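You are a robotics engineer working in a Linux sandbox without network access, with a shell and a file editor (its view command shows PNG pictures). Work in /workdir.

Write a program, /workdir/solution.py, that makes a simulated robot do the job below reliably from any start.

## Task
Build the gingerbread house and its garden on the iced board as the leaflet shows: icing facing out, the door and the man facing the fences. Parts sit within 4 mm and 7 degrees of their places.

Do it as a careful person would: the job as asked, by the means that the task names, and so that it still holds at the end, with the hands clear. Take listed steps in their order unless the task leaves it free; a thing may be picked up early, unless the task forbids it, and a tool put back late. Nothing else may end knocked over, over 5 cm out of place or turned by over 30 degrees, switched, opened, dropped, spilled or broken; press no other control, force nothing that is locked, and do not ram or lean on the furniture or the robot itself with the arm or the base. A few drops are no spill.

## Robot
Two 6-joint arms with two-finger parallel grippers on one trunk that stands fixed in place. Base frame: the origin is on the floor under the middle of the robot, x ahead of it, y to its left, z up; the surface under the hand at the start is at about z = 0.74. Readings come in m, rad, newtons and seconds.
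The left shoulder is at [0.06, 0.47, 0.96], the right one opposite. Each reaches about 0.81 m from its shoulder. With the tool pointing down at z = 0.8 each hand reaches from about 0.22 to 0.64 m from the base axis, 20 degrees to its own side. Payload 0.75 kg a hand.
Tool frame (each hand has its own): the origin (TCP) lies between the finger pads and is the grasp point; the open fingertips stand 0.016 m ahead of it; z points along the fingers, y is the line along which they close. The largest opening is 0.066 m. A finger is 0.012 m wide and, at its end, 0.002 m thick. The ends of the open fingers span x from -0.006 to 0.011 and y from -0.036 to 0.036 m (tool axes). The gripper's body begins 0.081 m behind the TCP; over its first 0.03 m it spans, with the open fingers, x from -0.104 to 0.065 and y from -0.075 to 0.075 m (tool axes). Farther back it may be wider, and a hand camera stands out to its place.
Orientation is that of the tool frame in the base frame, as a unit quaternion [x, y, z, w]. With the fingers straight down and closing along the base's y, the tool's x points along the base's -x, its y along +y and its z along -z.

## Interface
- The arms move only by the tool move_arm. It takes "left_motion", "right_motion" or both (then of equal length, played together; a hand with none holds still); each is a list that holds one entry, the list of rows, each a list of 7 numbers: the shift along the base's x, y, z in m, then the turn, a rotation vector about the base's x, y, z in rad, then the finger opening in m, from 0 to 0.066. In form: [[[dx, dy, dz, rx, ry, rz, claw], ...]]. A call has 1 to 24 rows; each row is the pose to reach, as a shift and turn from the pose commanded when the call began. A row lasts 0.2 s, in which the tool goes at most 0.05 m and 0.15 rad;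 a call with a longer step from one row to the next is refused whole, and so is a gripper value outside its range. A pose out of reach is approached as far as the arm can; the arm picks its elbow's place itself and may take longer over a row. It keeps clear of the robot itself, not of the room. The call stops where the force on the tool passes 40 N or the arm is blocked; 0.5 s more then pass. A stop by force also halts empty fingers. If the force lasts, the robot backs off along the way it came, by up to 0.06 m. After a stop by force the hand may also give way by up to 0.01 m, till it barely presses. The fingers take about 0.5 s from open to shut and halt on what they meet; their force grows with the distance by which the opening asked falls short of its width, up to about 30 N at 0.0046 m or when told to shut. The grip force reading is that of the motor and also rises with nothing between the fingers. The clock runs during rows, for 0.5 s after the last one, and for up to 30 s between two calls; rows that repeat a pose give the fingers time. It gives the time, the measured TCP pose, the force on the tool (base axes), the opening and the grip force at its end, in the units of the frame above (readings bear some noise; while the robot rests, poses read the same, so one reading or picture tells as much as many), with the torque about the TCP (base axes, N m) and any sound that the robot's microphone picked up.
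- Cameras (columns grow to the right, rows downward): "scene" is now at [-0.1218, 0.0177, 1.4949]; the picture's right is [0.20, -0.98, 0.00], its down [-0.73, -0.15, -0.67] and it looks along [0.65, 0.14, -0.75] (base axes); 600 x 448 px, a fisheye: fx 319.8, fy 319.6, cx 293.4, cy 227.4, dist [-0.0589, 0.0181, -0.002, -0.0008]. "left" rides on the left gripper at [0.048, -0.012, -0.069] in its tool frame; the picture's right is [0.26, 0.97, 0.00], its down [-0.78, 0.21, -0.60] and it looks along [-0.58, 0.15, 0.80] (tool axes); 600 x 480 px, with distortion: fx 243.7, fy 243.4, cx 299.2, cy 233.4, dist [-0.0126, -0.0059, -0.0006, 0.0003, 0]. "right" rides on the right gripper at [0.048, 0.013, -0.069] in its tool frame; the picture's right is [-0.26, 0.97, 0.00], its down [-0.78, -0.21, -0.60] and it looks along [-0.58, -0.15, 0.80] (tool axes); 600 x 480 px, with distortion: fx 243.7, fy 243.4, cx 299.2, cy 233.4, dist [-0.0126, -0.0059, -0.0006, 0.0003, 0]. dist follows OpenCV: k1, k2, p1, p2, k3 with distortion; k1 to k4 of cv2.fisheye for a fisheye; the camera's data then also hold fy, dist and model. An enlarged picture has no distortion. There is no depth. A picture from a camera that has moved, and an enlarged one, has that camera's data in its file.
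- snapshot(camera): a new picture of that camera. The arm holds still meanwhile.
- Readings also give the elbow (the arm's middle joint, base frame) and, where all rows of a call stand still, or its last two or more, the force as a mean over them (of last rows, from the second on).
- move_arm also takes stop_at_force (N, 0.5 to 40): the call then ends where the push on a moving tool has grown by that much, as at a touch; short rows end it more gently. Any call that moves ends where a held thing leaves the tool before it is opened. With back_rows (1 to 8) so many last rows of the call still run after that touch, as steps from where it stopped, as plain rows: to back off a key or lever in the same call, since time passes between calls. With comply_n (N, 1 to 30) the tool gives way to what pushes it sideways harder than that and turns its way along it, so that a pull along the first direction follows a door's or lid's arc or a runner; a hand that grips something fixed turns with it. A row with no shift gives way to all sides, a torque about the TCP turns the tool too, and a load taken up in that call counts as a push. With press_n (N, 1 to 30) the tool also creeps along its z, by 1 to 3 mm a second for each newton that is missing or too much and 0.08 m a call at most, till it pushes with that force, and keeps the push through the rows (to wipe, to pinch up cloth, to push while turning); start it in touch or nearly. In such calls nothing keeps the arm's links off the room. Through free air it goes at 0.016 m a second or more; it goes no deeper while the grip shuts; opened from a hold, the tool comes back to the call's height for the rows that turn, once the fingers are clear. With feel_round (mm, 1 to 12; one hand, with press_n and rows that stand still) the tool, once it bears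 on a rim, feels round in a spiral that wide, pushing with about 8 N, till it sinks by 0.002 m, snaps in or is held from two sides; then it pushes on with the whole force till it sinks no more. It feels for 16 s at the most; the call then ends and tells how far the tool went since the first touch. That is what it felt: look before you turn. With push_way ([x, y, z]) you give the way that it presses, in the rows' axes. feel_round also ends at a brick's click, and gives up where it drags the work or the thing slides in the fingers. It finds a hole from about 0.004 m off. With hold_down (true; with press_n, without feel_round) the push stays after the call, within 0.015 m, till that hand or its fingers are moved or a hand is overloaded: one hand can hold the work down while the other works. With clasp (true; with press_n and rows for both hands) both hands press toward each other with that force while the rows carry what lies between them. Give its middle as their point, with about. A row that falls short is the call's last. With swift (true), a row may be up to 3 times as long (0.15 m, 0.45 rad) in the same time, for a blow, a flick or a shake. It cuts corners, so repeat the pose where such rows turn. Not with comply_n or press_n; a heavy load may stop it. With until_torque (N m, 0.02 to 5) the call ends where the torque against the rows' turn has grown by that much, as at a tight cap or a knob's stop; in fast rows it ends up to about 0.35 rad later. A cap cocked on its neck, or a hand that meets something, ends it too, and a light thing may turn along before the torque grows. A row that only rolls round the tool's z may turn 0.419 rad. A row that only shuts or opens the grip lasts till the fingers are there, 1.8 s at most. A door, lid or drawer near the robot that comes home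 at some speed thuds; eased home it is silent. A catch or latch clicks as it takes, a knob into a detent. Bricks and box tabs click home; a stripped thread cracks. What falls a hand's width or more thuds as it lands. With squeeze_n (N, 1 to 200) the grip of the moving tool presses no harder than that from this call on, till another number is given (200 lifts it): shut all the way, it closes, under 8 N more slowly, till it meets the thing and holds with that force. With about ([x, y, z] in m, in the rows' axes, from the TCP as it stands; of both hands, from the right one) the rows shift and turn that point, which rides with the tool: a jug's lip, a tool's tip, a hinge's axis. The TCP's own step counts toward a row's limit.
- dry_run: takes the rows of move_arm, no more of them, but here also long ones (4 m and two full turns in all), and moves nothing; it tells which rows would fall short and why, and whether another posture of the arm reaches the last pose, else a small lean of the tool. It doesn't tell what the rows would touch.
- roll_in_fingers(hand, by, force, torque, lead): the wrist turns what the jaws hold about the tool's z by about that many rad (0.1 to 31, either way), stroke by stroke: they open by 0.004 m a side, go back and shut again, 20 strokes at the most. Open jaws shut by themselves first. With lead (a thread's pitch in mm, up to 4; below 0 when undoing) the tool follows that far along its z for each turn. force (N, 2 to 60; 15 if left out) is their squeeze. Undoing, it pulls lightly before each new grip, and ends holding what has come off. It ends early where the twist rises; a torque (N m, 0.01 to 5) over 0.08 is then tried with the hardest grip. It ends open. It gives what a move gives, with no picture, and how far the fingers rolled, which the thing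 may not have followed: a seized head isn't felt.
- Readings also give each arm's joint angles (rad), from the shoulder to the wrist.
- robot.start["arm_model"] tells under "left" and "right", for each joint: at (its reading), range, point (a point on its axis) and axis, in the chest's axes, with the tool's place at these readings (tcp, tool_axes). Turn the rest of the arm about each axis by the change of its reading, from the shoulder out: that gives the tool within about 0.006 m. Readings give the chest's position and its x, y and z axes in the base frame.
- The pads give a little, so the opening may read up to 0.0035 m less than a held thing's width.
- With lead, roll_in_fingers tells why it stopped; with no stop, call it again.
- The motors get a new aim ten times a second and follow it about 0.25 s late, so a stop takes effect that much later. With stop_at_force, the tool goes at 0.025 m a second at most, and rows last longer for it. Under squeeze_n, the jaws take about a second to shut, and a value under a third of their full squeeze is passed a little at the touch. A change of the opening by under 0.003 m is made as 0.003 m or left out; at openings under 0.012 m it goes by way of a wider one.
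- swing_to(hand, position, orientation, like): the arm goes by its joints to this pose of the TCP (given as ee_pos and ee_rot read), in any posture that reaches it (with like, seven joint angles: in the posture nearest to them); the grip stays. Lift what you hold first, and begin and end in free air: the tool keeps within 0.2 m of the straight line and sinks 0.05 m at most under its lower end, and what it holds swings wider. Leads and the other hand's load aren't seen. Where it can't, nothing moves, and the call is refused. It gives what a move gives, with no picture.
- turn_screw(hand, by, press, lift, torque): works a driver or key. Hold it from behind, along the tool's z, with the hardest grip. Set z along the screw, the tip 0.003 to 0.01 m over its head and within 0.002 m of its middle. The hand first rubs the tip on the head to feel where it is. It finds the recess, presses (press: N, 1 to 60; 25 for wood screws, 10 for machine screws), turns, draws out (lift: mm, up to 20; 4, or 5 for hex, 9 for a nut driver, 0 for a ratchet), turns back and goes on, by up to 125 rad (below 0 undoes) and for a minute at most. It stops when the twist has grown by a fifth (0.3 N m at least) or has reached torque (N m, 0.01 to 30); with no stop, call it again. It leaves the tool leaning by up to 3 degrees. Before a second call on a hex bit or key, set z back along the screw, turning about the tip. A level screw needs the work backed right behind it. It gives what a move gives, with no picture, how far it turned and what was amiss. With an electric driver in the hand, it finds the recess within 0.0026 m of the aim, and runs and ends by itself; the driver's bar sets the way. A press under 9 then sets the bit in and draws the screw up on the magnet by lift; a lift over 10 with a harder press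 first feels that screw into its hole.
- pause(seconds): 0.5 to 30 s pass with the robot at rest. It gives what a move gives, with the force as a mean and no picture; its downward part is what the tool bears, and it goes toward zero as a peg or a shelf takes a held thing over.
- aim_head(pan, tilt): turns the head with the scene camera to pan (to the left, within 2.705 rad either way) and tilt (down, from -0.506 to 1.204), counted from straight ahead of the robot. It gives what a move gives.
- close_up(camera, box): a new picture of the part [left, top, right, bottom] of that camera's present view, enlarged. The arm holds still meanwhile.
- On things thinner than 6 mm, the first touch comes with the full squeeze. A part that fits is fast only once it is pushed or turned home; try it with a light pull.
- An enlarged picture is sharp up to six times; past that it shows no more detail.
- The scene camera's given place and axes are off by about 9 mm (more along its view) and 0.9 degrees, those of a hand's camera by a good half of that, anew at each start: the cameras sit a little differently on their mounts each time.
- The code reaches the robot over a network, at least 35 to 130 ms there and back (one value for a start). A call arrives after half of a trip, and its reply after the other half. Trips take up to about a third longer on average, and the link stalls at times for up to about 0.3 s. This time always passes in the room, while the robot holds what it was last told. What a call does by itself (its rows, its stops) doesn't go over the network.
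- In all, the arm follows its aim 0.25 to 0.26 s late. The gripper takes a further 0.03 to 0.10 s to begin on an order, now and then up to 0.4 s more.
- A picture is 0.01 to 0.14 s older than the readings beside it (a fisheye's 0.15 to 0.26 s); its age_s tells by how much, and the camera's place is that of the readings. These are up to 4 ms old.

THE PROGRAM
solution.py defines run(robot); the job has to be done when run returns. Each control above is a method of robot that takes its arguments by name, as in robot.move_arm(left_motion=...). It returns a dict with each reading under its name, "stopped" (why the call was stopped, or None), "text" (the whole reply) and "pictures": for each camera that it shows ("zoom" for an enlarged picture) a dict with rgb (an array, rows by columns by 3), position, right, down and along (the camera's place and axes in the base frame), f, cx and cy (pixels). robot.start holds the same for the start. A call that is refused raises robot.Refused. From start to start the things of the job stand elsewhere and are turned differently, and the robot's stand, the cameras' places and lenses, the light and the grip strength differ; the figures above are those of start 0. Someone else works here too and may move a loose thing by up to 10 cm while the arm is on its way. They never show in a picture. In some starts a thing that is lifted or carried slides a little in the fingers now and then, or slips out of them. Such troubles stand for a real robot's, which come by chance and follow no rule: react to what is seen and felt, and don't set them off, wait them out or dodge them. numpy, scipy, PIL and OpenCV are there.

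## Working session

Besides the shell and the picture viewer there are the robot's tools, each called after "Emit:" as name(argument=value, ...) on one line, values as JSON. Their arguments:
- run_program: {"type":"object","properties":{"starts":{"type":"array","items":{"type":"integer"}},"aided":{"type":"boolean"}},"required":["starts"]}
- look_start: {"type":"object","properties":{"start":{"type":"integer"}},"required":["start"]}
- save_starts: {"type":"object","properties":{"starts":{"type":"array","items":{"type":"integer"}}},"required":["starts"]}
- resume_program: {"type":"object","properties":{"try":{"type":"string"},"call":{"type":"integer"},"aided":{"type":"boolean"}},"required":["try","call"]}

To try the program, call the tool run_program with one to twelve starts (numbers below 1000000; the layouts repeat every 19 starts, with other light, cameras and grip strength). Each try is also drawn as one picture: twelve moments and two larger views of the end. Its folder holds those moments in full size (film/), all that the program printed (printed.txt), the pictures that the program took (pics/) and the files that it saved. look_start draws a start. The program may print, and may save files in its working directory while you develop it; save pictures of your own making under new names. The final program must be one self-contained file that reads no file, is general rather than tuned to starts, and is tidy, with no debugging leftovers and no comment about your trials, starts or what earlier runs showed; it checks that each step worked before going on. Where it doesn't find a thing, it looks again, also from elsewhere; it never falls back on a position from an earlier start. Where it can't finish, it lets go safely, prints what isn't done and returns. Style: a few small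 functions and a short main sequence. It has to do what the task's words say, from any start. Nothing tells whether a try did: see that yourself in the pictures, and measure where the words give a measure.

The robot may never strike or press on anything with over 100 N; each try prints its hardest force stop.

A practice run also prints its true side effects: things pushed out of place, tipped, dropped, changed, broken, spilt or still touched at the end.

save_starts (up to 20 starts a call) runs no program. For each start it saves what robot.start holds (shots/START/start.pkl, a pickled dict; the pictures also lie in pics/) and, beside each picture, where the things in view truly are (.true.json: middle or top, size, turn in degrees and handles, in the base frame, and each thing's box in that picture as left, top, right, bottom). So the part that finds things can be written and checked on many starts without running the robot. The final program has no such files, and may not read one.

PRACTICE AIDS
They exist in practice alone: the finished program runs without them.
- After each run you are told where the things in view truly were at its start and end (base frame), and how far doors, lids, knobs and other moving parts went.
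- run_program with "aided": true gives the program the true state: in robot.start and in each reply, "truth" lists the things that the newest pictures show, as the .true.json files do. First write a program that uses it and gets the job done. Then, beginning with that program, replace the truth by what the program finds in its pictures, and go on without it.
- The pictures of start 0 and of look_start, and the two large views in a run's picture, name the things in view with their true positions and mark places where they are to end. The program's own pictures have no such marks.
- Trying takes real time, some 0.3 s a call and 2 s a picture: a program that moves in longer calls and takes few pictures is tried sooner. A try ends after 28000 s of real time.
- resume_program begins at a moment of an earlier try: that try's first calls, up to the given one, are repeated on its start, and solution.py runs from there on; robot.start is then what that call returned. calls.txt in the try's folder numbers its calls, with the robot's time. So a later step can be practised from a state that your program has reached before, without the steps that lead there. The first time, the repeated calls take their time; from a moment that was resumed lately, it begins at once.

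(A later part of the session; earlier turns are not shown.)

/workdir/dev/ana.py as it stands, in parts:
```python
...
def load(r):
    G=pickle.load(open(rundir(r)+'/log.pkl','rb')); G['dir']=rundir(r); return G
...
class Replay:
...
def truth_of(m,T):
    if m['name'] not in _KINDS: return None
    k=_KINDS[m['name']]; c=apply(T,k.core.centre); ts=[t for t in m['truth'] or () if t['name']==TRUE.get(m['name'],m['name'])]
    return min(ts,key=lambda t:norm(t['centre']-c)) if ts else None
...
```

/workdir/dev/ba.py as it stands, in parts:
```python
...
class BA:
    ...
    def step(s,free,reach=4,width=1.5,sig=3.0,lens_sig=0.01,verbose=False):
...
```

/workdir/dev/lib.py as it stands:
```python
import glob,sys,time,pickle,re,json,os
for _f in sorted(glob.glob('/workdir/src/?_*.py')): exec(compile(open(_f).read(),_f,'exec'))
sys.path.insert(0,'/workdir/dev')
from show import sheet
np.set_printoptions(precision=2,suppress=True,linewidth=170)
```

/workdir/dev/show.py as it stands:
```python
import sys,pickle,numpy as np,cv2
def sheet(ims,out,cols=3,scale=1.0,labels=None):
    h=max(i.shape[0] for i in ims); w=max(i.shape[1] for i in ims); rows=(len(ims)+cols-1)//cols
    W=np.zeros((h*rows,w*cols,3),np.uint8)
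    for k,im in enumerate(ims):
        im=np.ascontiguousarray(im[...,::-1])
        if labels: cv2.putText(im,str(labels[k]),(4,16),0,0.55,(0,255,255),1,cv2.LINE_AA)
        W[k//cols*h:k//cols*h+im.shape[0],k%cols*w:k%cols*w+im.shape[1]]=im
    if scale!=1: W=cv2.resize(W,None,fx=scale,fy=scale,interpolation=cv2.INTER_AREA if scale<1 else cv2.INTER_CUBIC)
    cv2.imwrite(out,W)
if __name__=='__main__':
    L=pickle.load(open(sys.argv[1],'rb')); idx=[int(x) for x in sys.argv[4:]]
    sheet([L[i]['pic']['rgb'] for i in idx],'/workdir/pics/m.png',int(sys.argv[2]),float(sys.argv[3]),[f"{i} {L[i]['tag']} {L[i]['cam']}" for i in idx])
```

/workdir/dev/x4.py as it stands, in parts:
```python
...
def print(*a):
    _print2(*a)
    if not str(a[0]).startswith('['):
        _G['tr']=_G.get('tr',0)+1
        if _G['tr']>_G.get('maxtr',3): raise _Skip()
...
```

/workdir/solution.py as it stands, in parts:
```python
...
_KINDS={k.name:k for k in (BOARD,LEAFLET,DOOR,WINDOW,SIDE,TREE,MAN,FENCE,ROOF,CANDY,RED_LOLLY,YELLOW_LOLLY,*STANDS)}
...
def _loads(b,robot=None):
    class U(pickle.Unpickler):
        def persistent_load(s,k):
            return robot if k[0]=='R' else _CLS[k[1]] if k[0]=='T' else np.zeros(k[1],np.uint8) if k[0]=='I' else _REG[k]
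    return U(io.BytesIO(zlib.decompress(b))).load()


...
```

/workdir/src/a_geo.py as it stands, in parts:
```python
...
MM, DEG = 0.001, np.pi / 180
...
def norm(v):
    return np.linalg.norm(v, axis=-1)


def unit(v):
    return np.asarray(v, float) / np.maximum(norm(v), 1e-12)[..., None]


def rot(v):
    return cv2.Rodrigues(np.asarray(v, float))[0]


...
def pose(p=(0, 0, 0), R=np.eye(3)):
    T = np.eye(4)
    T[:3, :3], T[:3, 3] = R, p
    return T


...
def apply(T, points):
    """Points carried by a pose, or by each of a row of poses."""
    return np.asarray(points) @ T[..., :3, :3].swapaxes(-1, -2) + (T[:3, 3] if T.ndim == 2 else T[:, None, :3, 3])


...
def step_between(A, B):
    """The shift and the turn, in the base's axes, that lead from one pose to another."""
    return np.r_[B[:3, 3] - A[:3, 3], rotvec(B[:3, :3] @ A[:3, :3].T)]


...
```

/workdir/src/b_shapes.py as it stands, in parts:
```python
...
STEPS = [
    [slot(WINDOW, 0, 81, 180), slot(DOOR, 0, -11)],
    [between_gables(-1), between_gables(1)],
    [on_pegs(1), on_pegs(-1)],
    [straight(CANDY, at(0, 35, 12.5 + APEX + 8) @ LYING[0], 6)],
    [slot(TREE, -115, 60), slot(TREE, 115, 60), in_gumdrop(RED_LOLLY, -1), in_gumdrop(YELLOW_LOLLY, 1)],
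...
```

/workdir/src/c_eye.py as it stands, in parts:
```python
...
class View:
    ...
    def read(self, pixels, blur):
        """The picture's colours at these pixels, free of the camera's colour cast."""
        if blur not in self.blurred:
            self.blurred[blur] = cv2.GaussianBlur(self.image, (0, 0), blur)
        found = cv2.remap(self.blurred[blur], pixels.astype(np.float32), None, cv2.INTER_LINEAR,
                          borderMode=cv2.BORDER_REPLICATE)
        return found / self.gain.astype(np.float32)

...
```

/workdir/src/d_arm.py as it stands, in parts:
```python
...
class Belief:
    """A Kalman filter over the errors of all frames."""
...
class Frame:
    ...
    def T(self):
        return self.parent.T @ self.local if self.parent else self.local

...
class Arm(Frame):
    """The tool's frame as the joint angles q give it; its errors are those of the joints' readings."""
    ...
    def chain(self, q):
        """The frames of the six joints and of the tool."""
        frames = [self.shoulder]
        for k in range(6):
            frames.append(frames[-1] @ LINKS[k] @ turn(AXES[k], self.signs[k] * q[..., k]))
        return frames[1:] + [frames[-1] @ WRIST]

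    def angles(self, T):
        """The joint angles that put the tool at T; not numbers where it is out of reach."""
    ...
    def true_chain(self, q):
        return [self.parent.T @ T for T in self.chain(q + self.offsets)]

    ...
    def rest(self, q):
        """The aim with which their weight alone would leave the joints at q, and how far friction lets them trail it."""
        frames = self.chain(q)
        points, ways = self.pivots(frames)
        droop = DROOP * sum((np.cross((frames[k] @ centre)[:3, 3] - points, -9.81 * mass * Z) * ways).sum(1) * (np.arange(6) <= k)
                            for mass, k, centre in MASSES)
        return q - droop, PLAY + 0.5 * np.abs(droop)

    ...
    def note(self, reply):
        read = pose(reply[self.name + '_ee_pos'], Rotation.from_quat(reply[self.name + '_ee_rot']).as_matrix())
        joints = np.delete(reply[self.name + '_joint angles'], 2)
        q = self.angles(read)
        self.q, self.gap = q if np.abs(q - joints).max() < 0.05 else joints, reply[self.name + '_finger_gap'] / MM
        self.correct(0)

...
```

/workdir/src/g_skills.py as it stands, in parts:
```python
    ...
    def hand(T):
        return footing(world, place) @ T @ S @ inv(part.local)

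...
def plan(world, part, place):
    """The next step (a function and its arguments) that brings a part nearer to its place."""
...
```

View /workdir/pics/m.png

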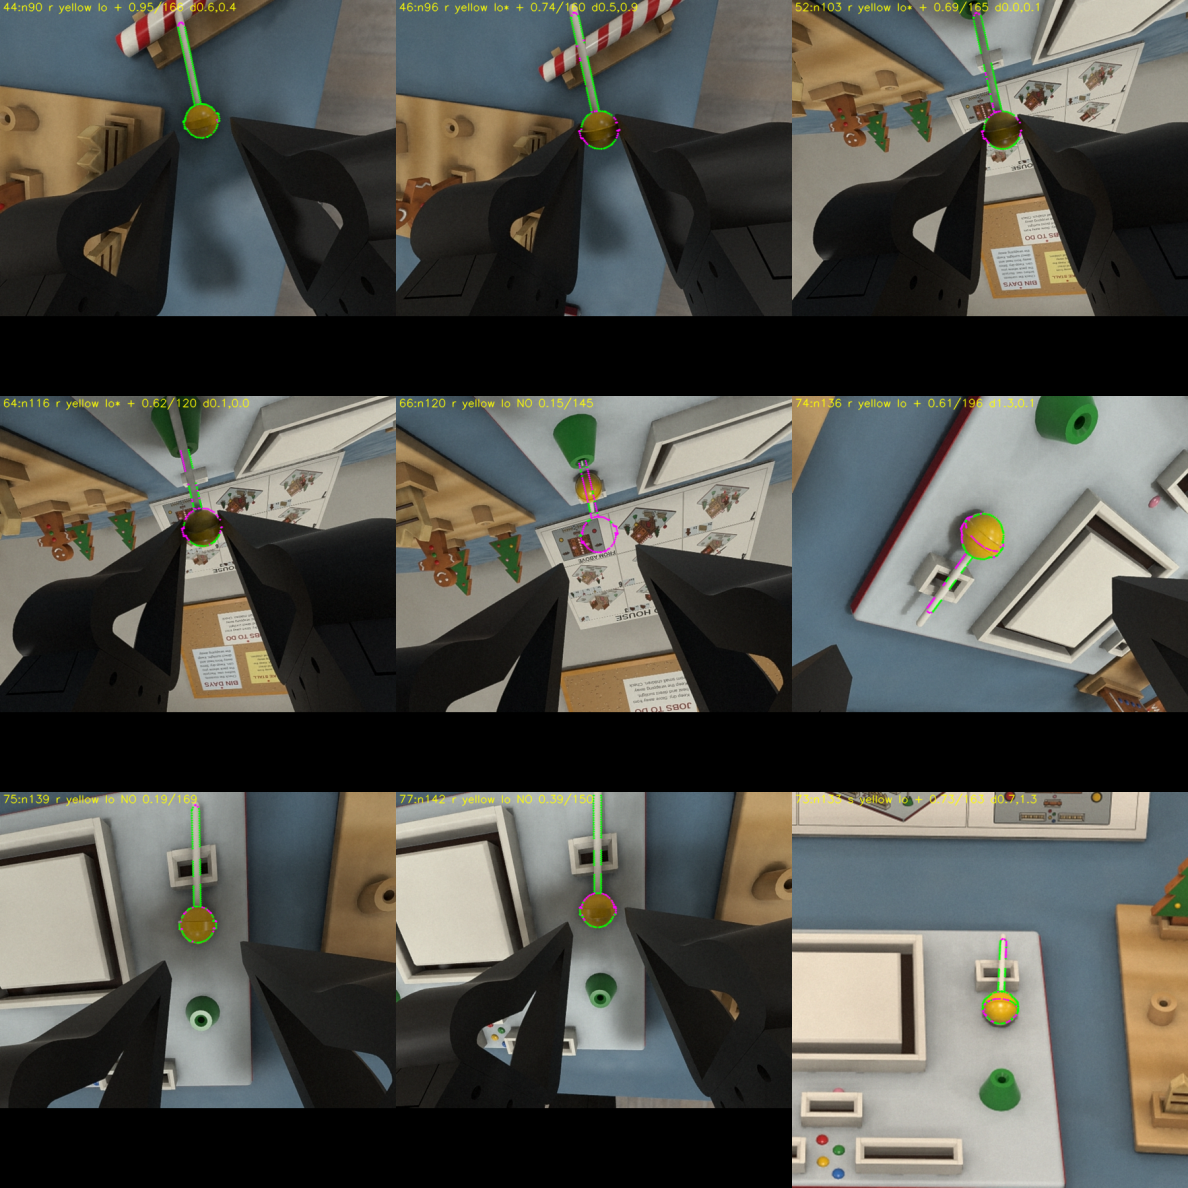

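```bash
cd /workdir && timeout 100 python dev/ana.py 11:43 tr 80 121 yellow | cut -c1-170; echo; timeout 100 python dev/ana.py 11:33 tr 85 125 yellow | cut -c1-170; echo;  timeout 100 python dev/ana.py 11:33 tr 125 165 tree | cut -c1-170; echo; timeout 100 python dev/ana.py 11:46 tr 100 200 yellow | cut -c1-170;  timeout 100 python dev/ana.py 11:46 ls 84 200 | grep '#'
```

```text
41:n83 s yellow lo + 0.88/150 d0.6,0.8 | before [ 4.6 -0.5 -8.5] y-155 t81 | after [ 4.9 -0.7 -8. ] y-155 t82 | true 51.0 100
42:n86 r yellow lo + 0.84/178 d1.0,0.5 | before [ 3.   0.7 -8.6] y-159 t81 | after [ 2.9 -0.2 -8.1] y-159 t82 | true 51.0 100
43:n88 r yellow lo + 0.91/188 0.95/183 d3.5,6.6 | before [ 2.9 -0.2 -8.1] y-159 t82 | after [ 2.5 -0.5 -4.6] y-161 t88 | true 51.0 100
44:n90 r yellow lo + 0.95/166 d0.6,0.4 | before [ 2.6 -0.4 -4.6] y-161 t88 | after [ 2.2 -0.2 -4.2] y-161 t88 | true 51.0 100
45:n95 s yellow lo* + 0.94/36 1.00/34 d5.1,4.1 | before [ 2.6 -1.2 -4. ] y-161 t89 | after [ 3.4 -4.3 -0. ] y-160 t93 | true 52.0 101
46:n96 r yellow lo* + 0.74/160 d0.5,0.9 | before [ 3.4 -4.3 -0. ] y-160 t93 | after [ 3.1 -4.   0.1] y-161 t93 | true 52.0 101
48:n100 s yellow lo* none 0.00/0 | before [ 1.3 -1.5  0.8] y90 t1 | after [ 1.3 -1.5  0.8] y90 t1 | true -164.0 8
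50:n101 r yellow lo* + 0.60/162 d0.1,0.1 | before [ 0.7 -0.8  0.5] y91 t1 | after [ 0.7 -0.7  0.6] y91 t0 | true -164.0 8
52:n103 r yellow lo* + 0.69/165 d0.0,0.1 | before [ 1.  -0.6 -0.3] y91 t0 | after [ 1.  -0.6 -0.3] y91 t0 | true -164.0 8
54:n105 r yellow lo* + 0.59/161 d0.2,0.3 | before [ 2.9 -0.  -2. ] y91 t1 | after [ 2.9 -0.1 -1.8] y91 t1 | true -164.0 11
56:n109 s yellow lo* none 0.00/0 | before [ 2.7 -0.5 -1.8] y90 t0 | after [ 2.7 -0.5 -1.8] y90 t0 | true -164.0 12
58:n110 r yellow lo* + 0.56/163 d0.2,0.1 | before [ 2.7 -0.6 -1.6] y90 t0 | after [ 2.8 -0.6 -1.4] y90 t0 | true -164.0 12
60:n112 r yellow lo* + 0.59/161 d0.1,0.1 | before [ 2.5 -1.1 -1.7] y90 t0 | after [ 2.4 -1.1 -1.6] y90 t0 | true -164.0 12
62:n114 r yellow lo* + 0.59/147 d0.1,0.0 | before [ 3.1 -0.  -1.4] y91 t0 | after [ 3.  -0.1 -1.3] y91 t0 | true -164.0 14
64:n116 r yellow lo* + 0.62/120 d0.1,0.0 | before [ 4.4 -0.2 -2.1] y91 t0 | after [ 4.4 -0.2 -2. ] y91 t0 | true -164.0 17
66:n120 r yellow lo NO 0.15/145 | before [-91.    4.6  22.3] y90 t0 | after [-91.    4.6  22.3] y90 t0 | true -89.0 95
68:n121 s yellow lo none 0.00/29 | before [-91.    4.7  22.3] y90 t0 | after [-91.    4.7  22.3] y90 t0 | true -89.0 95

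43:n85 r yellow lo NO 0.37/199 | before [11.  15.5  0.5] y-102 t81 | after [11.  15.5  0.5] y-102 t81 | true 21.0 81
44:n86 r yellow lo + 0.86/214 d2.2,0.6 | before [5.8 3.  0.5] y-132 t81 | after [3.8 2.9 1.1] y-132 t81 | true 21.0 81
45:n89 r yellow lo + 0.99/179 d0.8,0.1 | before [3.8 2.9 1.1] y-132 t81 | after [3.4 2.7 1.7] y-132 t81 | true 21.0 81
46:n91 r yellow lo + 1.00/165 d0.1,0.1 | before [3.4 2.7 1.7] y-132 t81 | after [3.4 2.6 1.9] y-132 t80 | true 21.0 81
47:n96 s yellow lo* none 0.00/0 | before [5.2 0.8 1.6] y-132 t81 | after [5.2 0.8 1.6] y-132 t81 | true 18.0 81
48:n97 r yellow lo* + 0.85/156 d1.8,0.7 | before [6.2 0.8 1.6] y-132 t81 | after [4.7 1.8 1.5] y-133 t80 | true 18.0 81
50:n100 s yellow lo* none 0.00/0 | before [-1.7  1.   0.2] y61 t0 | after [-1.7  1.   0.2] y61 t0 | true 165.0 1
52:n101 r yellow lo* + 0.76/145 d0.5,0.6 | before [-1.8  1.7 -0.4] y61 t0 | after [-1.4  1.5 -0.3] y61 t0 | true 165.0 1
54:n103 r yellow lo* + 0.74/146 d0.2,0.2 | before [-1.7  1.3  0.3] y61 t0 | after [-1.6  1.2  0.3] y61 t0 | true 165.0 0
56:n105 r yellow lo* NO 0.47/143 | before [ 0.1  2.4 -5.7] y61 t1 | after [ 0.1  2.4 -5.7] y61 t1 | true 166.0 4
58:n108 s yellow lo* none 0.00/0 | before [-1.   2.7 -7. ] y61 t0 | after [-1.   2.7 -7. ] y61 t0 | true 165.0 4
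60:n109 r yellow lo* NO 0.45/160 | before [-0.8  2.4 -6.5] y61 t0 | after [-0.8  2.4 -6.5] y61 t0 | true 165.0 4
61:n111 s yellow lo* + 0.85/66 0.80/69 d4.2,2.1 | before [-1.8 -5.3 -3.3] y130 t74 | after [ 1.1 -4.2 -0.4] y131 t75 | true -172.0 78
62:n112 r yellow lo* NO 0.46/160 | before [ 1.3 -4.  -1.4] y131 t75 | after [ 1.3 -4.  -1.4] y131 t75 | true -172.0 78
64:n114 s yellow lo* none 0.00/0 | before [ 1.2  2.5 -4.6] y61 t1 | after [ 1.2  2.5 -4.6] y61 t1 | true 166.0 5
66:n115 r yellow lo* NO 0.48/151 | before [ 0.1  2.4 -5.8] y61 t1 | after [ 0.1  2.4 -5.8] y61 t1 | true 166.0 5
68:n117 r yellow lo* + 0.75/147 d2.8,1.1 | before [-1.   0.6 -2.6] y61 t0 | after [-1.6  0.5  0.1] y61 t1 | true 165.0 3
70:n119 r yellow lo* + 0.71/126 d0.3,0.8 | before [-0.9  1.2  0.1] y61 t0 | after [-0.7  1.1  0.3] y61 t1 | true 165.0 2
72:n121 r yellow lo* + 0.67/121 d0.2,0.4 | before [ 0.3  0.7 -0.3] y61 t0 | after [ 0.1  0.6 -0.2] y61 t0 | true 166.0 3
74:n125 r yellow lo + 0.90/136 d0.5,0.2 | before [-0.7  0.6 -0.6] y61 t0 | after [-0.6  0.7 -0.1] y61 t0 | true 166.0 3

76:n129 r tree + 0.79/273 d0.2,0.1 | before [0.8 0.4 0. ] y-89 t0 | after [0.9 0.6 0. ] y-89 t0 | true -90.0 0
78:n131 r tree + 0.70/280 d0.3,0.1 | before [ 0.9  0.6 -0. ] y-89 t0 | after [ 1.   0.8 -0. ] y-89 t0 | true -90.0 0
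79:n136 s tree* + 0.82/215 d1.0,0.4 | before [ 1.3  1.4 -0.6] y-89 t1 | after [ 1.4  0.5 -0.1] y-89 t1 | true -90.0 0
80:n137 r tree* + 0.74/257 d0.2,0.2 | before [ 1.4  0.5 -1.1] y-89 t1 | after [ 1.4  0.7 -1. ] y-89 t1 | true -90.0 0
82:n139 s tree* + 0.85/252 d0.5,0.2 | before [ 0.8  0.3 -0.5] y-89 t0 | after [ 1.1 -0.1 -0.4] y-89 t0 | true -90.0 0
84:n140 r tree* + 0.74/244 d0.0,0.1 | before [0.3 0.1 0.5] y-89 t0 | after [0.3 0.1 0.5] y-89 t0 | true -90.0 0
86:n142 r tree* + 0.72/262 d0.0,0.0 | before [ 0.7  0.4 -0.4] y-89 t0 | after [ 0.7  0.4 -0.4] y-89 t0 | true -90.0 0
88:n144 r tree* + 0.76/257 d0.0,0.1 | before [1.9 0.1 0.2] y-89 t0 | after [1.9 0.1 0.2] y-89 t0 | true -91.0 0
90:n146 r tree* + 0.51/292 d0.1,0.1 | before [ 2.4  0.5 -1. ] y-90 t1 | after [ 2.4  0.5 -1. ] y-90 t1 | true -90.0 3
92:n150 s tree* + 0.83/252 d0.2,0.3 | before [ 2.3  0.2 -1.1] y-89 t0 | after [ 2.4  0.1 -1. ] y-89 t0 | true -90.0 1
94:n151 r tree* + 0.74/299 d0.0,0.1 | before [ 2.2  0.2 -0.9] y-89 t0 | after [ 2.2  0.1 -0.9] y-89 t0 | true -90.0 1
96:n153 r tree* + 0.72/272 d0.0,0.0 | before [ 1.9  0.5 -0.2] y-90 t0 | after [ 1.9  0.5 -0.2] y-90 t0 | true -91.0 1
98:n155 r tree* + 0.73/267 d0.0,0.0 | before [1.9 0.5 0.3] y-89 t0 | after [1.9 0.5 0.3] y-89 t0 | true -91.0 1
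100:n157 r tree* + 0.72/257 d0.0,0.0 | before [ 2.3  0.7 -0.8] y-89 t0 | after [ 2.3  0.7 -0.8] y-89 t0 | true -91.0 1
102:n161 r tree + 0.70/281 d0.2,0.3 | before [ 1.4  0.7 -1. ] y-89 t0 | after [ 1.5  0.6 -1. ] y-89 t0 | true -91.0 0
104:n164 s tree + 0.81/314 d0.6,0.1 | before [ 1.5  0.6 -1. ] y-89 t0 | after [ 1.7  0.7 -0.4] y-90 t0 | true -91.0 0

45:n104 r yellow lo + 0.76/187 d2.9,1.1 | before [-2.7  6.4  0.4] y18 t81 | after [-1.1  4.1  1.1] y18 t82 | true -180.0 81
46:n107 s yellow lo + 0.99/47 0.99/47 d5.9,1.3 | before [-1.3  4.2  1.1] y18 t82 | after [-1.  -1.7  2.1] y19 t81 | true -180.0 81
47:n110 r yellow lo + 0.93/196 d0.5,0.4 | before [ 1.7 -0.6  0.4] y18 t81 | after [ 2.1 -0.5  0.7] y18 t81 | true -180.0 81
48:n112 r yellow lo + 0.98/167 d1.8,0.3 | before [ 2.1 -0.5  0.7] y18 t81 | after [1.2 1.  1.2] y18 t81 | true -180.0 81
49:n114 r yellow lo + 0.93/157 d0.7,0.0 | before [1.2 1.  1.2] y18 t81 | after [1.6 0.9 1.9] y18 t81 | true -180.0 81
50:n119 s yellow lo* NO 0.21/142 | before [-1.6  1.7 -0.1] y18 t81 | after [-1.6  1.7 -0.1] y18 t81 | true 178.0 84
51:n120 r yellow lo* NO 0.32/189 | before [-1.6  1.7 -0.1] y18 t81 | after [-1.6  1.7 -0.1] y18 t81 | true 178.0 84
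53:n124 s yellow lo* + 0.60/180 d1.8,1.2 | before [ 4.  -0.5 -4.1] y180 t0 | after [ 4.6  1.  -3.4] y180 t1 | true -68.0 8
55:n125 r yellow lo* NO 0.49/151 | before [ 4.   1.1 -3.2] y-180 t1 | after [ 4.   1.1 -3.2] y-180 t1 | true -68.0 8
57:n127 r yellow lo* NO 0.42/156 | before [ 4.7  1.  -2.1] y-180 t0 | after [ 4.7  1.  -2.1] y-180 t0 | true -68.0 8
59:n129 r yellow lo* NO 0.15/125 | before [ 6.   2.2 -3.1] y180 t1 | after [ 6.   2.2 -3.1] y180 t1 | true -70.0 11
61:n133 s yellow lo* + 0.53/175 0.63/158 d4.8,11.8 | before [ 6.6  2.2 -2.9] y180 t0 | after [ 7.4 -2.5 -2.5] y174 t10 | true -70.0 13
63:n134 r yellow lo* NO 0.34/180 | before [ 7.  -2.6 -2.4] y175 t10 | after [ 7.  -2.6 -2.4] y175 t10 | true -70.0 13
65:n136 r yellow lo* NO 0.30/182 | before [ 6.9 -2.3 -3.5] y180 t0 | after [ 6.9 -2.3 -3.5] y180 t0 | true -65.0 11
67:n138 r yellow lo* NO 0.34/166 | before [ 7.  -2.4 -3.2] y180 t0 | after [ 7.  -2.4 -3.2] y180 t0 | true -65.0 11
69:n140 r yellow lo* NO 0.39/153 | before [ 7.8 -3.6 -3.8] y180 t0 | after [ 7.8 -3.6 -3.8] y180 t0 | true -64.0 12
71:n144 r yellow lo NO 0.10/119 | before [-11.   10.    5.4] y180 t0 | after [-11.   10.    5.4] y180 t0 | true 19.0 139
73:n145 s yellow lo NO 0.02/147 | before [-11.1  10.1   5.4] y180 t0 | after [-11.1  10.1   5.4] y180 t0 | true 19.0 139
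75:n151 s yellow lo NO 0.02/147 | before [-11.   10.    5.4] y180 t0 | after [-11.   10.    5.4] y180 t0 | true 19.0 139
76:n153 r yellow lo NO 0.02/154 | before [-11.   10.    5.4] y180 t0 | after [-11.   10.    5.4] y180 t0 | true 19.0 139
77:n154 r yellow lo NO 0.03/160 | before [-11.   10.    5.4] y180 t0 | after [-11.   10.    5.4] y180 t0 | true 19.0 139
78:n157 s yellow lo NO 0.37/150 | before [ 31.7  27.1 -24.3] y-48 t81 | after [ 31.7  27.1 -24.3] y-48 t81 | true 19.0 139
79:n158 s yellow lo + 0.65/155 d0.9,1.4 | before [ 2.   0.9 -4.1] y126 t139 | after [ 2.   0.  -3.8] y127 t140 | true 19.0 139
80:n161 r yellow lo NO 0.35/158 | before [  4.8  34.7 -26.3] y15 t81 | after [  4.8  34.7 -26.3] y15 t81 | true 19.0 139
81:n162 r yellow lo NO 0.36/134 | before [  8.9  34.8 -26.3] y6 t81 | after [  8.9  34.8 -26.3] y6 t81 | true 19.0 139
82:n163 r yellow lo NO 0.20/189 | before [ 33.4  18.5 -26. ] y-66 t81 | after [ 33.4  18.5 -26. ] y-66 t81 | true 19.0 139
83:n164 s yellow lo + 0.72/61 0.66/65 d1.7,3.5 | before [ 2.   0.  -3.8] y127 t140 | after [ 2.2 -1.7 -3.8] y130 t139 | true 19.0 139
84:n166 r yellow lo + 0.68/133 d2.2,0.6 | before [ 2.2 -1.7 -3.8] y130 t139 | after [ 1.3 -1.  -2. ] y130 t139 | true 19.0 139
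85:n168 r yellow lo + 0.66/136 d0.7,0.3 | before [ 1.3 -1.  -2. ] y130 t139 | after [ 1.1 -0.7 -1.3] y129 t139 | true 19.0 139
86:n173 s yellow lo* + 0.70/134 d0.8,1.2 | before [-0.2  0.6 -2.6] y129 t140 | after [ 0.1 -0.  -2.2] y129 t139 | true 23.0 138
87:n174 r yellow lo* NO 0.27/92 | before [ 0.1 -0.  -3.2] y129 t139 | after [ 0.1 -0.  -3.2] y129 t139 | true 23.0 138
88:n176 s yellow lo* + 0.75/127 d1.1,0.2 | before [ 1.9  0.8 -5.2] y180 t83 | after [ 2.9  0.7 -4.7] y180 t83 | true -12.0 83
89:n177 r yellow lo* NO 0.22/84 | before [ 2.9  0.7 -4.7] y180 t83 | after [ 2.9  0.7 -4.7] y180 t83 | true -12.0 83
91:n179 l yellow lo* + 0.86/74 d0.5,0.3 | before [ 2.8  1.2 -2.9] y180 t83 | after [ 2.3  1.1 -2.9] y-180 t83 | true -12.0 83
93:n181 l yellow lo* + 0.80/85 d0.3,0.2 | before [ 2.2  1.1 -1.9] y-180 t83 | after [ 2.4  1.1 -2.1] y-180 t83 | true -12.0 83
94:n188 s yellow lo* + 0.80/135 d1.4,1.0 | before [ 2.2  1.  -0.9] y-180 t83 | after [ 1.4  0.1 -1.7] y180 t82 | true -12.0 83
95:n189 l yellow lo* NO 0.47/66 | before [ 1.4  0.1 -1.7] y180 t82 | after [ 1.4  0.1 -1.7] y180 t82 | true -12.0 83
97:n192 s yellow lo* + 0.68/126 0.70/122 d3.5,4.0 | before [-0.2  0.7 -1.5] y-0 t1 | after [-0.2 -2.6 -0.3] y-0 t4 | true 102.0 0
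99:n193 l yellow lo* + 0.85/68 d0.1,0.1 | before [-0.8 -2.  -0.7] y-0 t4 | after [-0.9 -1.9 -0.7] y-0 t4 | true 102.0 0
101:n195 l yellow lo* + 0.77/61 d0.0,0.0 | before [-1.2 -2.6 -0.1] y-0 t0 | after [-1.2 -2.6 -0.1] y-0 t0 | true 102.0 3
103:n197 l yellow lo* + 0.85/59 d0.1,0.0 | before [-1.4 -4.5 -2. ] y-0 t1 | after [-1.4 -4.5 -1.9] y-0 t1 | true 104.0 8
#84 DONE 9 0.10 t=156
#104 !! no grip gets the yellow lollipop to its place
#110 pick_up right yellow lollipop
#120 put_down right yellow lollipop
#131 !! the yellow lollipop doesn't go in
#131 put_down right yellow lollipop
#145 !! the yellow lollipop isn't where it should be
#164 pick_up right yellow lollipop
#174 hand_over right yellow lollipop
#189 put_down left yellow lollipop
#199 !! the yellow lollipop doesn't go in
#199 SKIP 10 yellow lollipop 
```

```bash
cd /workdir && cat > dev/t23.py <<'E'
exec(open('/workdir/dev/ana.py').read().split("if __name__")[0])
G=load(sys.argv[1]); lo,hi=int(sys.argv[2]),int(sys.argv[3]); name=sys.argv[4]; side=sys.argv[5]
for n,f,kw,o in G['calls']:
    if lo<=n<=hi:
        if 'time' in o: print(n,np.array(o[side+'_ee_pos'])*1000,'F',o[side+'_wrist_force'],'gap %.1f'%(o[side+'_finger_gap']*1000),o[side+'_gripper_force'],'rows',len(kw.get(side+'_motion',[[]])[0]),(np.array(kw.get(side+'_motion',[[[0]*3]])[0][-1][:3])*1000).round(1))
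        else:
            for m in G['meas']:
                if m['n']==n and name in m['name']:
                    t=truth_of(m,m['T']); print('   ',n,m['cam'],'true',t['centre'],t['yaw'],t['tilt'],'belief',apply(m['T'],_KINDS[m['name']].core.centre).round(4)*1000,'board',m['board'][:3,3]*1000)
E
timeout 100 python dev/t23.py 11:33 140 158 tree right
```

```text
Traceback (most recent call last):
  File "/workdir/dev/t23.py", line 9, in <module>
    t=truth_of(m,m['T']); print('   ',n,m['cam'],'true',t['centre'],t['yaw'],t['tilt'],'belief',apply(m['T'],_KINDS[m['name']].core.centre).round(4)*1000,'board',m['board'][:3,3]*1000)
      ^^^^^^^^
NameError: name 'truth_of' is not defined
```

```bash
cd /workdir && sed -i '1s/.*/__name__="x"; exec(open("\/workdir\/dev\/ana.py").read())/' dev/t23.py && timeout 100 python dev/t23.py 11:33 140 158 tree right
```

```text
    140 right true [0.521, -0.224, 0.835] -90.0 0 belief [ 522.  -219.7  835.5] board [ 462.67 -108.86  740.  ]
141 [ 520.8 -232.6  821.2] F [-0.5, 1.5, 1.0] gap 7.4 15.5 rows 6 [ -2.6  -4.  -28.1]
    142 right true [0.522, -0.228, 0.812] -90.0 0 belief [ 523.3 -223.5  811.6] board [ 462.65 -108.89  740.  ]
143 [ 524.  -231.9  814.7] F [-3.2, -2.3, 4.4] gap 7.4 14.9 rows 6 [ 4.3  1.6 -7.3]
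    144 right true [0.525, -0.227, 0.805] -91.0 0 belief [ 526.6 -222.8  805.2] board [ 462.64 -108.89  740.  ]
145 [ 525.4 -231.6  813.4] F [-2.7, -2.2, 17.0] gap 7.6 15.2 rows 7 [ -5.    0.5 -11.3]
    146 right true [0.526, -0.227, 0.805] -90.0 3 belief [ 528.1 -222.4  804. ] board [ 462.62 -108.9   740.  ]
147 [ 522.  -232.2  820.3] F [2.9, 2.0, -2.5] gap 7.4 15.8 rows 4 [ 2.7  0.5 33.7]
148 [ 523.2 -231.8  845.3] F [1.0, -0.4, -0.9] gap 7.4 14.9 rows 8 [ 3.1  1.2 28.8]
149 [ 523.7 -232.8  846.3] F [4.3, 1.8, -1.2] gap 7.4 15.2 rows 2 [-1.9 -2.8 -3.7]
    150 scene true [0.524, -0.228, 0.838] -90.0 1 belief [ 526.  -223.8  837. ] board [ 462.65 -108.91  739.99]
    151 right true [0.524, -0.228, 0.838] -90.0 1 belief [ 525.9 -223.8  837.1] board [ 462.64 -108.91  739.99]
152 [ 522.1 -232.5  822.1] F [0.2, 0.1, 0.7] gap 7.4 15.4 rows 7 [ -4.2   0.9 -40.4]
    153 right true [0.523, -0.228, 0.813] -91.0 1 belief [ 524.5 -223.4  812.8] board [ 462.63 -108.91  740.  ]
154 [ 521.9 -232.5  810.7] F [0.0, -1.0, 1.6] gap 7.4 15.0 rows 6 [  0.7  -2.  -11.3]
    155 right true [0.523, -0.228, 0.801] -91.0 1 belief [ 524.5 -223.4  801.3] board [ 462.63 -108.91  740.  ]
156 [ 522.2 -232.3  804.6] F [-0.3, 0.0, 2.6] gap 7.4 15.0 rows 5 [-0.1  0.  -7.6]
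    157 right true [0.523, -0.228, 0.796] -91.0 1 belief [ 524.9 -223.2  795.2] board [ 462.61 -108.92  740.  ]
158 [ 522.2 -232.8  802.7] F [-0.3, 0.3, 1.0] gap 17.3 0.0 rows 1 [0. 0. 0.]
```

```bash
cd /workdir && cat > dev/t24.py <<'E'
__name__="x"; exec(open("/workdir/dev/ana.py").read())
def series(G,name):
    class R: pass
    r=R(); r.start=Replay(G).start; arm=Arm(r,Belief(),name,1 if name=='left' else -1)
    C=arm.chain(arm.aim)[-1]; out=[]; qp=arm.q.copy(); ap=arm.aim.copy()
    for n,f,kw,o in G['calls']:
        if name+'_motion' in kw and 'refused' not in o:
            rows=np.array(kw[name+'_motion'][0]); Ts=np.array([pose(C[:3,3]+x[:3],rot(x[3:6])@C[:3,:3]) for x in rows]); C=Ts[-1]
            A=arm.angles(Ts); arm.note(o); free,play=arm.rest(arm.q)
            out.append(dict(n=n,A=np.vstack([ap,A]),q=arm.q.copy(),q0=qp,droop=arm.q-free,play=play,lag=A[-1]-free,gap=arm.gap,F=np.array(o[name+'_wrist_force']))); qp=arm.q.copy(); ap=A[-1]
    return out
if sys.argv[1]!='-':
  G=load(sys.argv[1]); S=series(G,sys.argv[2])
  for s in S:
    if int(sys.argv[3])<=s['n']<=int(sys.argv[4]): print(s['n'],'daim',((s['A'][-1]-s['A'][0])/DEG).round(1),'dq',((s['q']-s['q0'])/DEG).round(1),'lag',(s['lag']/DEG).round(2),'play',(s['play']/DEG).round(2)[[1,2,4]])
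E
timeout 100 python dev/t24.py 11:33 right 126 160
```

```text
126 daim [ 0.1 -5.5 -0.3  0.2  0.1 -0.2] dq [ 0.1 -5.8 -0.3  0.3  0.3 -0.2] lag [ 0.05 -0.76  0.07 -0.35 -0.    0.12] play [0.71 0.32 0.21]
127 daim [-59.4  -2.7 -32.4  82.2  -3.9 -49.1] dq [-59.4  -2.3 -32.7  81.2  -3.  -48.6] lag [ 0.03 -1.02  0.52  0.21 -0.65 -0.35] play [0.79 0.4  0.16]
128 daim [ 0.3 12.9  1.1  0.2 -0.1 -0.2] dq [-0.1 11.5  0.7  0.5 -0.3 -0.7] lag [ 0.37  0.48  0.88 -0.1  -0.5   0.23] play [0.83 0.38 0.13]
130 daim [ 1.1  3.   1.7  0.7 -4.7 -0.3] dq [ 1.3  2.6  2.5  0.7 -5.2 -0.1] lag [ 0.18  0.86  0.06 -0.11  0.04  0.04] play [0.83 0.37 0.13]
132 daim [ 0.8  2.6 -0.4  0.4 -3.  -0.1] dq [ 0.7  2.8  0.   0.5 -2.7 -0. ] lag [ 0.31  0.71 -0.4  -0.25 -0.28 -0.06] play [0.84 0.36 0.13]
133 daim [0. 0. 0. 0. 0. 0.] dq [ 0.1  0.1 -0.2 -0.  -0.2 -0.3] lag [ 0.25  0.6  -0.15 -0.24 -0.12  0.29] play [0.84 0.36 0.13]
134 daim [ 0.  -3.2 -0.7 -0.4  2.2  0.7] dq [ 0.  -1.6 -0.5 -0.2  2.   0.6] lag [ 0.25 -1.02 -0.32 -0.41  0.1   0.36] play [0.84 0.37 0.13]
135 daim [ 0.  -2.2 -1.2 -0.5  3.3  1.1] dq [ 0.1 -2.2 -1.  -0.4  2.9  1.2] lag [ 0.12 -1.06 -0.51 -0.48  0.51  0.27] play [0.83 0.37 0.13]
138 daim [13.8  2.2 -1.2 -1.  -2.5 14.5] dq [14.   0.2 -0.6 -0.8 -2.5 14.2] lag [-0.11  0.9  -1.07 -0.68  0.51  0.55] play [0.84 0.37 0.13]
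141 daim [-0.4  2.2  1.9  0.9 -3.1 -1.5] dq [-0.5  2.1  1.2  0.5 -3.1 -1.5] lag [-0.08  1.   -0.38 -0.29  0.51  0.53] play [0.84 0.37 0.13]
143 daim [-0.   1.1 -0.4  0.3 -1.3 -0.4] dq [-0.1  1.  -0.4  0.3 -0.8 -0.1] lag [ 0.    1.1  -0.37 -0.31  0.03  0.26] play [0.85 0.37 0.14]
145 daim [ 0.3  0.7  1.1  0.2 -1.1 -0.3] dq [-0.2  0.1  0.1  0.6 -0.6 -0.3] lag [ 0.47  1.67  0.57 -0.8  -0.44  0.29] play [0.85 0.37 0.14]
147 daim [ 0.  -3.5 -0.5 -0.7  2.4  1.1] dq [ 0.4 -0.9  0.1 -1.1  1.3  1.2] lag [ 0.15 -0.96 -0.03 -0.42  0.65  0.19] play [0.84 0.37 0.13]
148 daim [ 0.  -2.2 -2.  -0.5  3.3  1.1] dq [ 0.  -2.  -1.7 -0.7  3.6  1. ] lag [ 0.12 -1.16 -0.34 -0.27  0.35  0.29] play [0.84 0.38 0.13]
149 daim [-0.3 -0.   0.8  0.2 -0.3 -0.2] dq [-0.2 -0.2  0.2  0.1 -0.1 -0.2] lag [ 0.03 -0.98  0.25 -0.21  0.22  0.29] play [0.84 0.38 0.14]
152 daim [ 0.2  3.7  1.6  0.7 -3.6 -1.3] dq [ 0.1  2.   1.5  0.4 -3.3 -0.8] lag [ 0.11  0.78  0.34  0.13 -0.14 -0.22] play [0.84 0.37 0.13]
154 daim [-0.3  1.   0.5  0.4 -1.5 -0.6] dq [-0.1  1.1  0.5  0.4 -1.5 -0.8] lag [-0.11  0.75  0.35  0.06 -0.11 -0.08] play [0.84 0.37 0.13]
156 daim [-0.   0.7  0.3  0.2 -1.  -0.3] dq [-0.1  0.6  0.1  0.3 -0.8 -0.4] lag [-0.06  0.84  0.5  -0.06 -0.32 -0.04] play [0.85 0.36 0.13]
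158 daim [0. 0. 0. 0. 0. 0.] dq [-0.1  0.2  0.1  0.2 -0.2 -0.3] lag [ 0.04  0.64  0.45 -0.24 -0.17  0.28] play [0.85 0.36 0.13]
159 daim [-0.7 -3.7 -1.  -0.5  2.8  0.3] dq [-0.5 -2.3  0.3  0.1  2.  -0.2] lag [-0.1  -0.79 -0.89 -0.79  0.61  0.7 ] play [0.84 0.37 0.13]
160 daim [-1.1 -4.1 -0.5 -0.4  4.7  0.2] dq [-1.3 -4.  -0.8 -0.6  4.9  0.4] lag [ 0.06 -0.92 -0.6  -0.54  0.41  0.46] play [0.83 0.38 0.13]
```

```bash
cd /workdir && sed -i "s#glob.glob('/workdir/src/?_\*.py')#glob.glob(os.environ.get('SRC','/workdir/src')+'/?_*.py')#" dev/lib.py && cat > dev/t15.py <<'E'
__name__="x"; exec(open("/workdir/dev/ana.py").read())
G=load(sys.argv[1]); n0,n1=int(sys.argv[2]),int(sys.argv[3])
ck=max(n for n in G['cks'] if n<=n0); R=Replay(G,ck); w=_loads(G['cks'][ck][1],R); print(ck,G['cks'][ck][0])
_drive=Arm.drive
def drive(s,path,pause,touching=False):
    q0,T0,a0=s.q.copy(),s.hand.T.copy(),s.aim.copy(); T=s.true_chain(np.array(path[-1]))[-1]@s.hand.local
    _drive(s,path,pause,touching)
    if R.n>=n0: print(R.n,s.name[0],'plan',((path[-1]-q0)/DEG).round(2),'way',s.way.astype(int),'err',((s.q-path[-1])/DEG).round(2),'mm',(step_between(T0,T)[:3]/MM).round(1),(step_between(T,s.hand.T)[:3]/MM).round(1),'lag0',((a0-s.rest(q0)[0])/DEG).round(1))
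    if R.n>=n1: raise SystemExit
Arm.drive=drive
kind=_KINDS[G['cks'][ck][0][5:]]; P=[p for p in itertools.chain(*STEPS) if p.kind is kind]
place=P[int(sys.argv[4]) if len(sys.argv)>4 else 0]; part=next((a.load for a in w.arms if a.load),None)
step,*a=plan(w,part,place); step(w,*a)
E
SRC=/workdir/old/src_2 timeout 100 python dev/t15.py 11:33 138 145 1
```

```text
137 plan tree
138 r plan [13.6   0.34 -1.25 -1.2  -1.78 14.5 ] way [ 1  1 -1 -1 -1  1] err [ 0.38 -0.14  0.62  0.36 -0.68 -0.27] mm [-31.9 113.2   3. ] [-2.6  3.5 -1.6] lag0 [-0.  -0.9 -0.5 -0.3  0.6  0.2]
141 r plan [-0.45  2.3   0.68  0.45 -2.59 -1.08] way [-1  1  1  1 -1 -1] err [-0.02 -0.22  0.52  0.05 -0.49 -0.39] mm [  2.1  -3.4 -23.5] [-0.6 -0.6 -0.5] lag0 [-0.1  0.9 -0.8 -0.4  0.3  0.3]
143 r plan [-0.01  1.25 -0.08  0.23 -0.98 -0.09] way [-1  1 -1  1 -1 -1] err [-0.1  -0.25 -0.37  0.07  0.14  0.  ] mm [  0.7   0.4 -10.6] [2.5 0.3 4.1] lag0 [-0.1  1.   0.   0.1  0.2  0.2]
145 r plan [ 0.11  0.97  0.67  0.09 -1.21 -0.27] way [ 1  1  1  1 -1 -1] err [-0.31 -0.83 -0.56  0.55  0.6  -0.02] mm [ -2.5  -0.3 -11.8] [ 4.   0.5 10.6] lag0 [-0.   1.1  0.   0.  -0.3 -0.1]
```

```bash
cd /workdir && cat > dev/t25.py <<'E'
import sys; runs=sys.argv[1:]; sys.argv=['','-']; exec(open("/workdir/dev/t24.py").read())
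rows=[]
for r in runs:
  G=load(r)
  for name in 'left','right':
    S=series(G,name)
    if len(S)<25: continue
    for s in S:
        d=np.diff(s['A'],axis=0); s['way']=np.sign(s['A'][-1]-s['A'][max(0,len(s['A'])-4)]); s['ok']=(np.abs(s['q']-s['q0'])>0.7*DEG)&(s['way']==np.sign(s['q']-s['q0']))&(np.abs(s['F']).max()<9); s['v']=d[-1]
    lag,way,ok,dr,v=(np.array([s[k] for s in S]) for k in('lag','way','ok','droop','v')); res=np.full(lag.shape,np.nan); out=[]
    for j in range(6):
        o=ok[:,j]; A=np.c_[np.ones(len(S)),way[:,j]*np.array([s['play'][j] for s in S])/DEG]
        c=np.linalg.lstsq(A[o],lag[o,j]/DEG,rcond=None)[0]; res[o,j]=(lag[:,j]/DEG-A@c)[o]; out.append('%.2f x%.1f'%(np.nanstd(res[:,j]),c[1]))
    print(r,name[0],len(S),' | '.join(out)); rows.append((res,way,dr/DEG,v/DEG,np.array([s['q'] for s in S])))
res,way,dr,v,q=(np.vstack(x) for x in zip(*rows)); m=np.ma.masked_invalid(res)
print(np.ma.corrcoef(m.T).round(2)); print('auto',[[round(float(np.ma.corrcoef(m[k:,j],m[:-k,j])[0,1]),2) for j in range(6)] for k in(1,2,4,8)])
print('v',[round(float(np.ma.corrcoef(m[:,j],v[:,j])[0,1]),2) for j in range(6)],'droop',[round(float(np.ma.corrcoef(m[:,j],dr[:,j]+1e-9*q[:,0])[0,1]),2) for j in range(6)])
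pickle.dump(rows,open('/tmp/res.pkl','wb'))
E
timeout 300 python dev/t25.py 11:32 11:33 11:46 11:31 11:49 11:43
```

```text
11:32 l 75 0.14 x1.2 | 0.26 x1.1 | 0.43 x0.7 | 0.50 x0.9 | 0.41 x1.2 | 0.46 x1.8
11:32 r 31 0.23 x2.1 | 0.23 x1.0 | 0.43 x1.0 | 1.10 x0.9 | 0.54 x1.5 | 0.91 x2.1
11:33 r 65 0.19 x0.9 | 0.20 x1.1 | 0.40 x0.9 | 0.49 x0.3 | 0.34 x1.0 | 0.42 x2.2
11:46 l 25 0.17 x2.3 | 0.17 x1.0 | 0.25 x1.1 | 0.31 x1.4 | 0.26 x1.7 | 0.27 x2.7
11:46 r 89 0.17 x1.3 | 0.28 x1.0 | 0.31 x1.1 | 0.68 x0.8 | 0.42 x0.9 | 0.70 x1.3
11:31 l 25 0.32 x1.1 | 0.24 x1.0 | 0.28 x0.7 | 0.53 x-0.6 | 0.31 x1.5 | 0.60 x4.0
11:31 r 42 0.21 x1.1 | 0.19 x1.1 | 0.32 x0.9 | 0.49 x1.4 | 0.31 x1.3 | 0.58 x1.4
11:49 r 51 0.28 x1.3 | 0.21 x1.0 | 0.32 x1.1 | 0.53 x1.1 | 0.34 x1.2 | 0.56 x1.7
11:43 r 72 0.15 x1.3 | 0.21 x1.0 | 0.34 x0.9 | 0.43 x0.5 | 0.37 x0.8 | 0.49 x2.0
[[1.0 -0.25 0.14 -0.35 -0.23 0.49]
 [-0.25 1.0 -0.77 0.24 0.68 -0.26]
 [0.14 -0.77 1.0 -0.1 -0.75 0.12]
 [-0.35 0.24 -0.1 1.0 0.29 -0.95]
 [-0.23 0.68 -0.75 0.29 1.0 -0.32]
 [0.49 -0.26 0.12 -0.95 -0.32 1.0]]
auto [[0.04, 0.28, 0.2, 0.29, 0.25, 0.34], [0.06, 0.1, -0.0, 0.06, 0.2, 0.12], [-0.0, 0.05, -0.11, 0.03, 0.14, 0.09], [-0.08, -0.1, -0.02, 0.01, -0.05, 0.03]]
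v [-0.12, -0.05, 0.06, 0.15, 0.07, 0.04] droop [0.39, -0.24, -0.18, 0.01, 0.2, -0.11]
```

```bash
cd /workdir && cat >> dev/t25.py <<'E'
ok=np.isfinite(res[:,[1,2,4]]).all(1)
L=np.concatenate([[ (norm(np.diff(Arm.chain(A0,s['A'][[0,-1]])[-1][:,:3,3],axis=0))[0]/MM) for s in S] for S,A0 in SS]); N=np.concatenate([[len(s['A'])-1 for s in S] for S,_ in SS])
E=[]
for i in np.flatnonzero(ok):
    e=np.nan_to_num(res[i])*DEG; e[[0,3,5]]=0; T=A0.chain(np.array([q[i],q[i]+e]))[-1]; s=step_between(*T); r=unit((T[0][:3,3]-A0.shoulder[:3,3])*(1,1,0))
    E.append((L[i],N[i],q[i,2],s[:3]@r/MM,s[2]/MM,s[3:]@np.cross(Z,r)/DEG,*res[i,[1,2,4]]))
E=np.array(E)
for lo,hi in (0,15),(15,35),(35,100),(100,300),(300,2000):
    e=E[(E[:,0]>=lo)&(E[:,0]<hi)]; print('len',lo,hi,len(e),'sd r,z,pitch,q2,q3,q5',e[:,3:].std(0))
for lo,hi in (0,.8),(.8,1.2),(1.2,1.6),(1.6,3):
    e=E[(E[:,2]>=lo)&(E[:,2]<hi)]; print('q3',lo,hi,len(e),'sd',e[:,3:].std(0))
print(np.corrcoef(E[:,3:6].T).round(2))
E
sed -i 's/^rows=\[\]/rows=[]; SS=[]/; s/^    if len(S)<25: continue/    if len(S)<25: continue\n    class R: start=Replay(G).start\n    A0=Arm(R,Belief(),"right",-1); SS.append((S,A0))/' dev/t25.py; timeout 300 python dev/t25.py 11:32 11:33 11:46 11:31 11:49 11:43 | tail -12
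```

```text
len 0 15 13 sd r,z,pitch,q2,q3,q5 [0.95 1.62 0.32 0.18 0.38 0.52]
len 15 35 59 sd r,z,pitch,q2,q3,q5 [1.05 1.14 0.26 0.16 0.34 0.35]
len 35 100 69 sd r,z,pitch,q2,q3,q5 [0.95 1.11 0.28 0.21 0.34 0.4 ]
len 100 300 36 sd r,z,pitch,q2,q3,q5 [1.2  1.6  0.28 0.2  0.42 0.42]
len 300 2000 105 sd r,z,pitch,q2,q3,q5 [0.79 0.89 0.25 0.24 0.26 0.28]
q3 0 0.8 8 sd [0.61 2.35 0.34 0.29 0.5  0.47]
q3 0.8 1.2 40 sd [0.78 1.   0.25 0.22 0.4  0.4 ]
q3 1.2 1.6 95 sd [1.07 1.18 0.28 0.17 0.35 0.39]
q3 1.6 3 139 sd [1.   1.08 0.26 0.26 0.29 0.34]
[[ 1.    0.52 -0.43]
 [ 0.52  1.   -0.52]
 [-0.43 -0.52  1.  ]]
```

```bash
cd /workdir && timeout 100 python dev/ana.py 11:46 see 3 0.6 50 51 53 55 97 99
```

```text
(no output)
```

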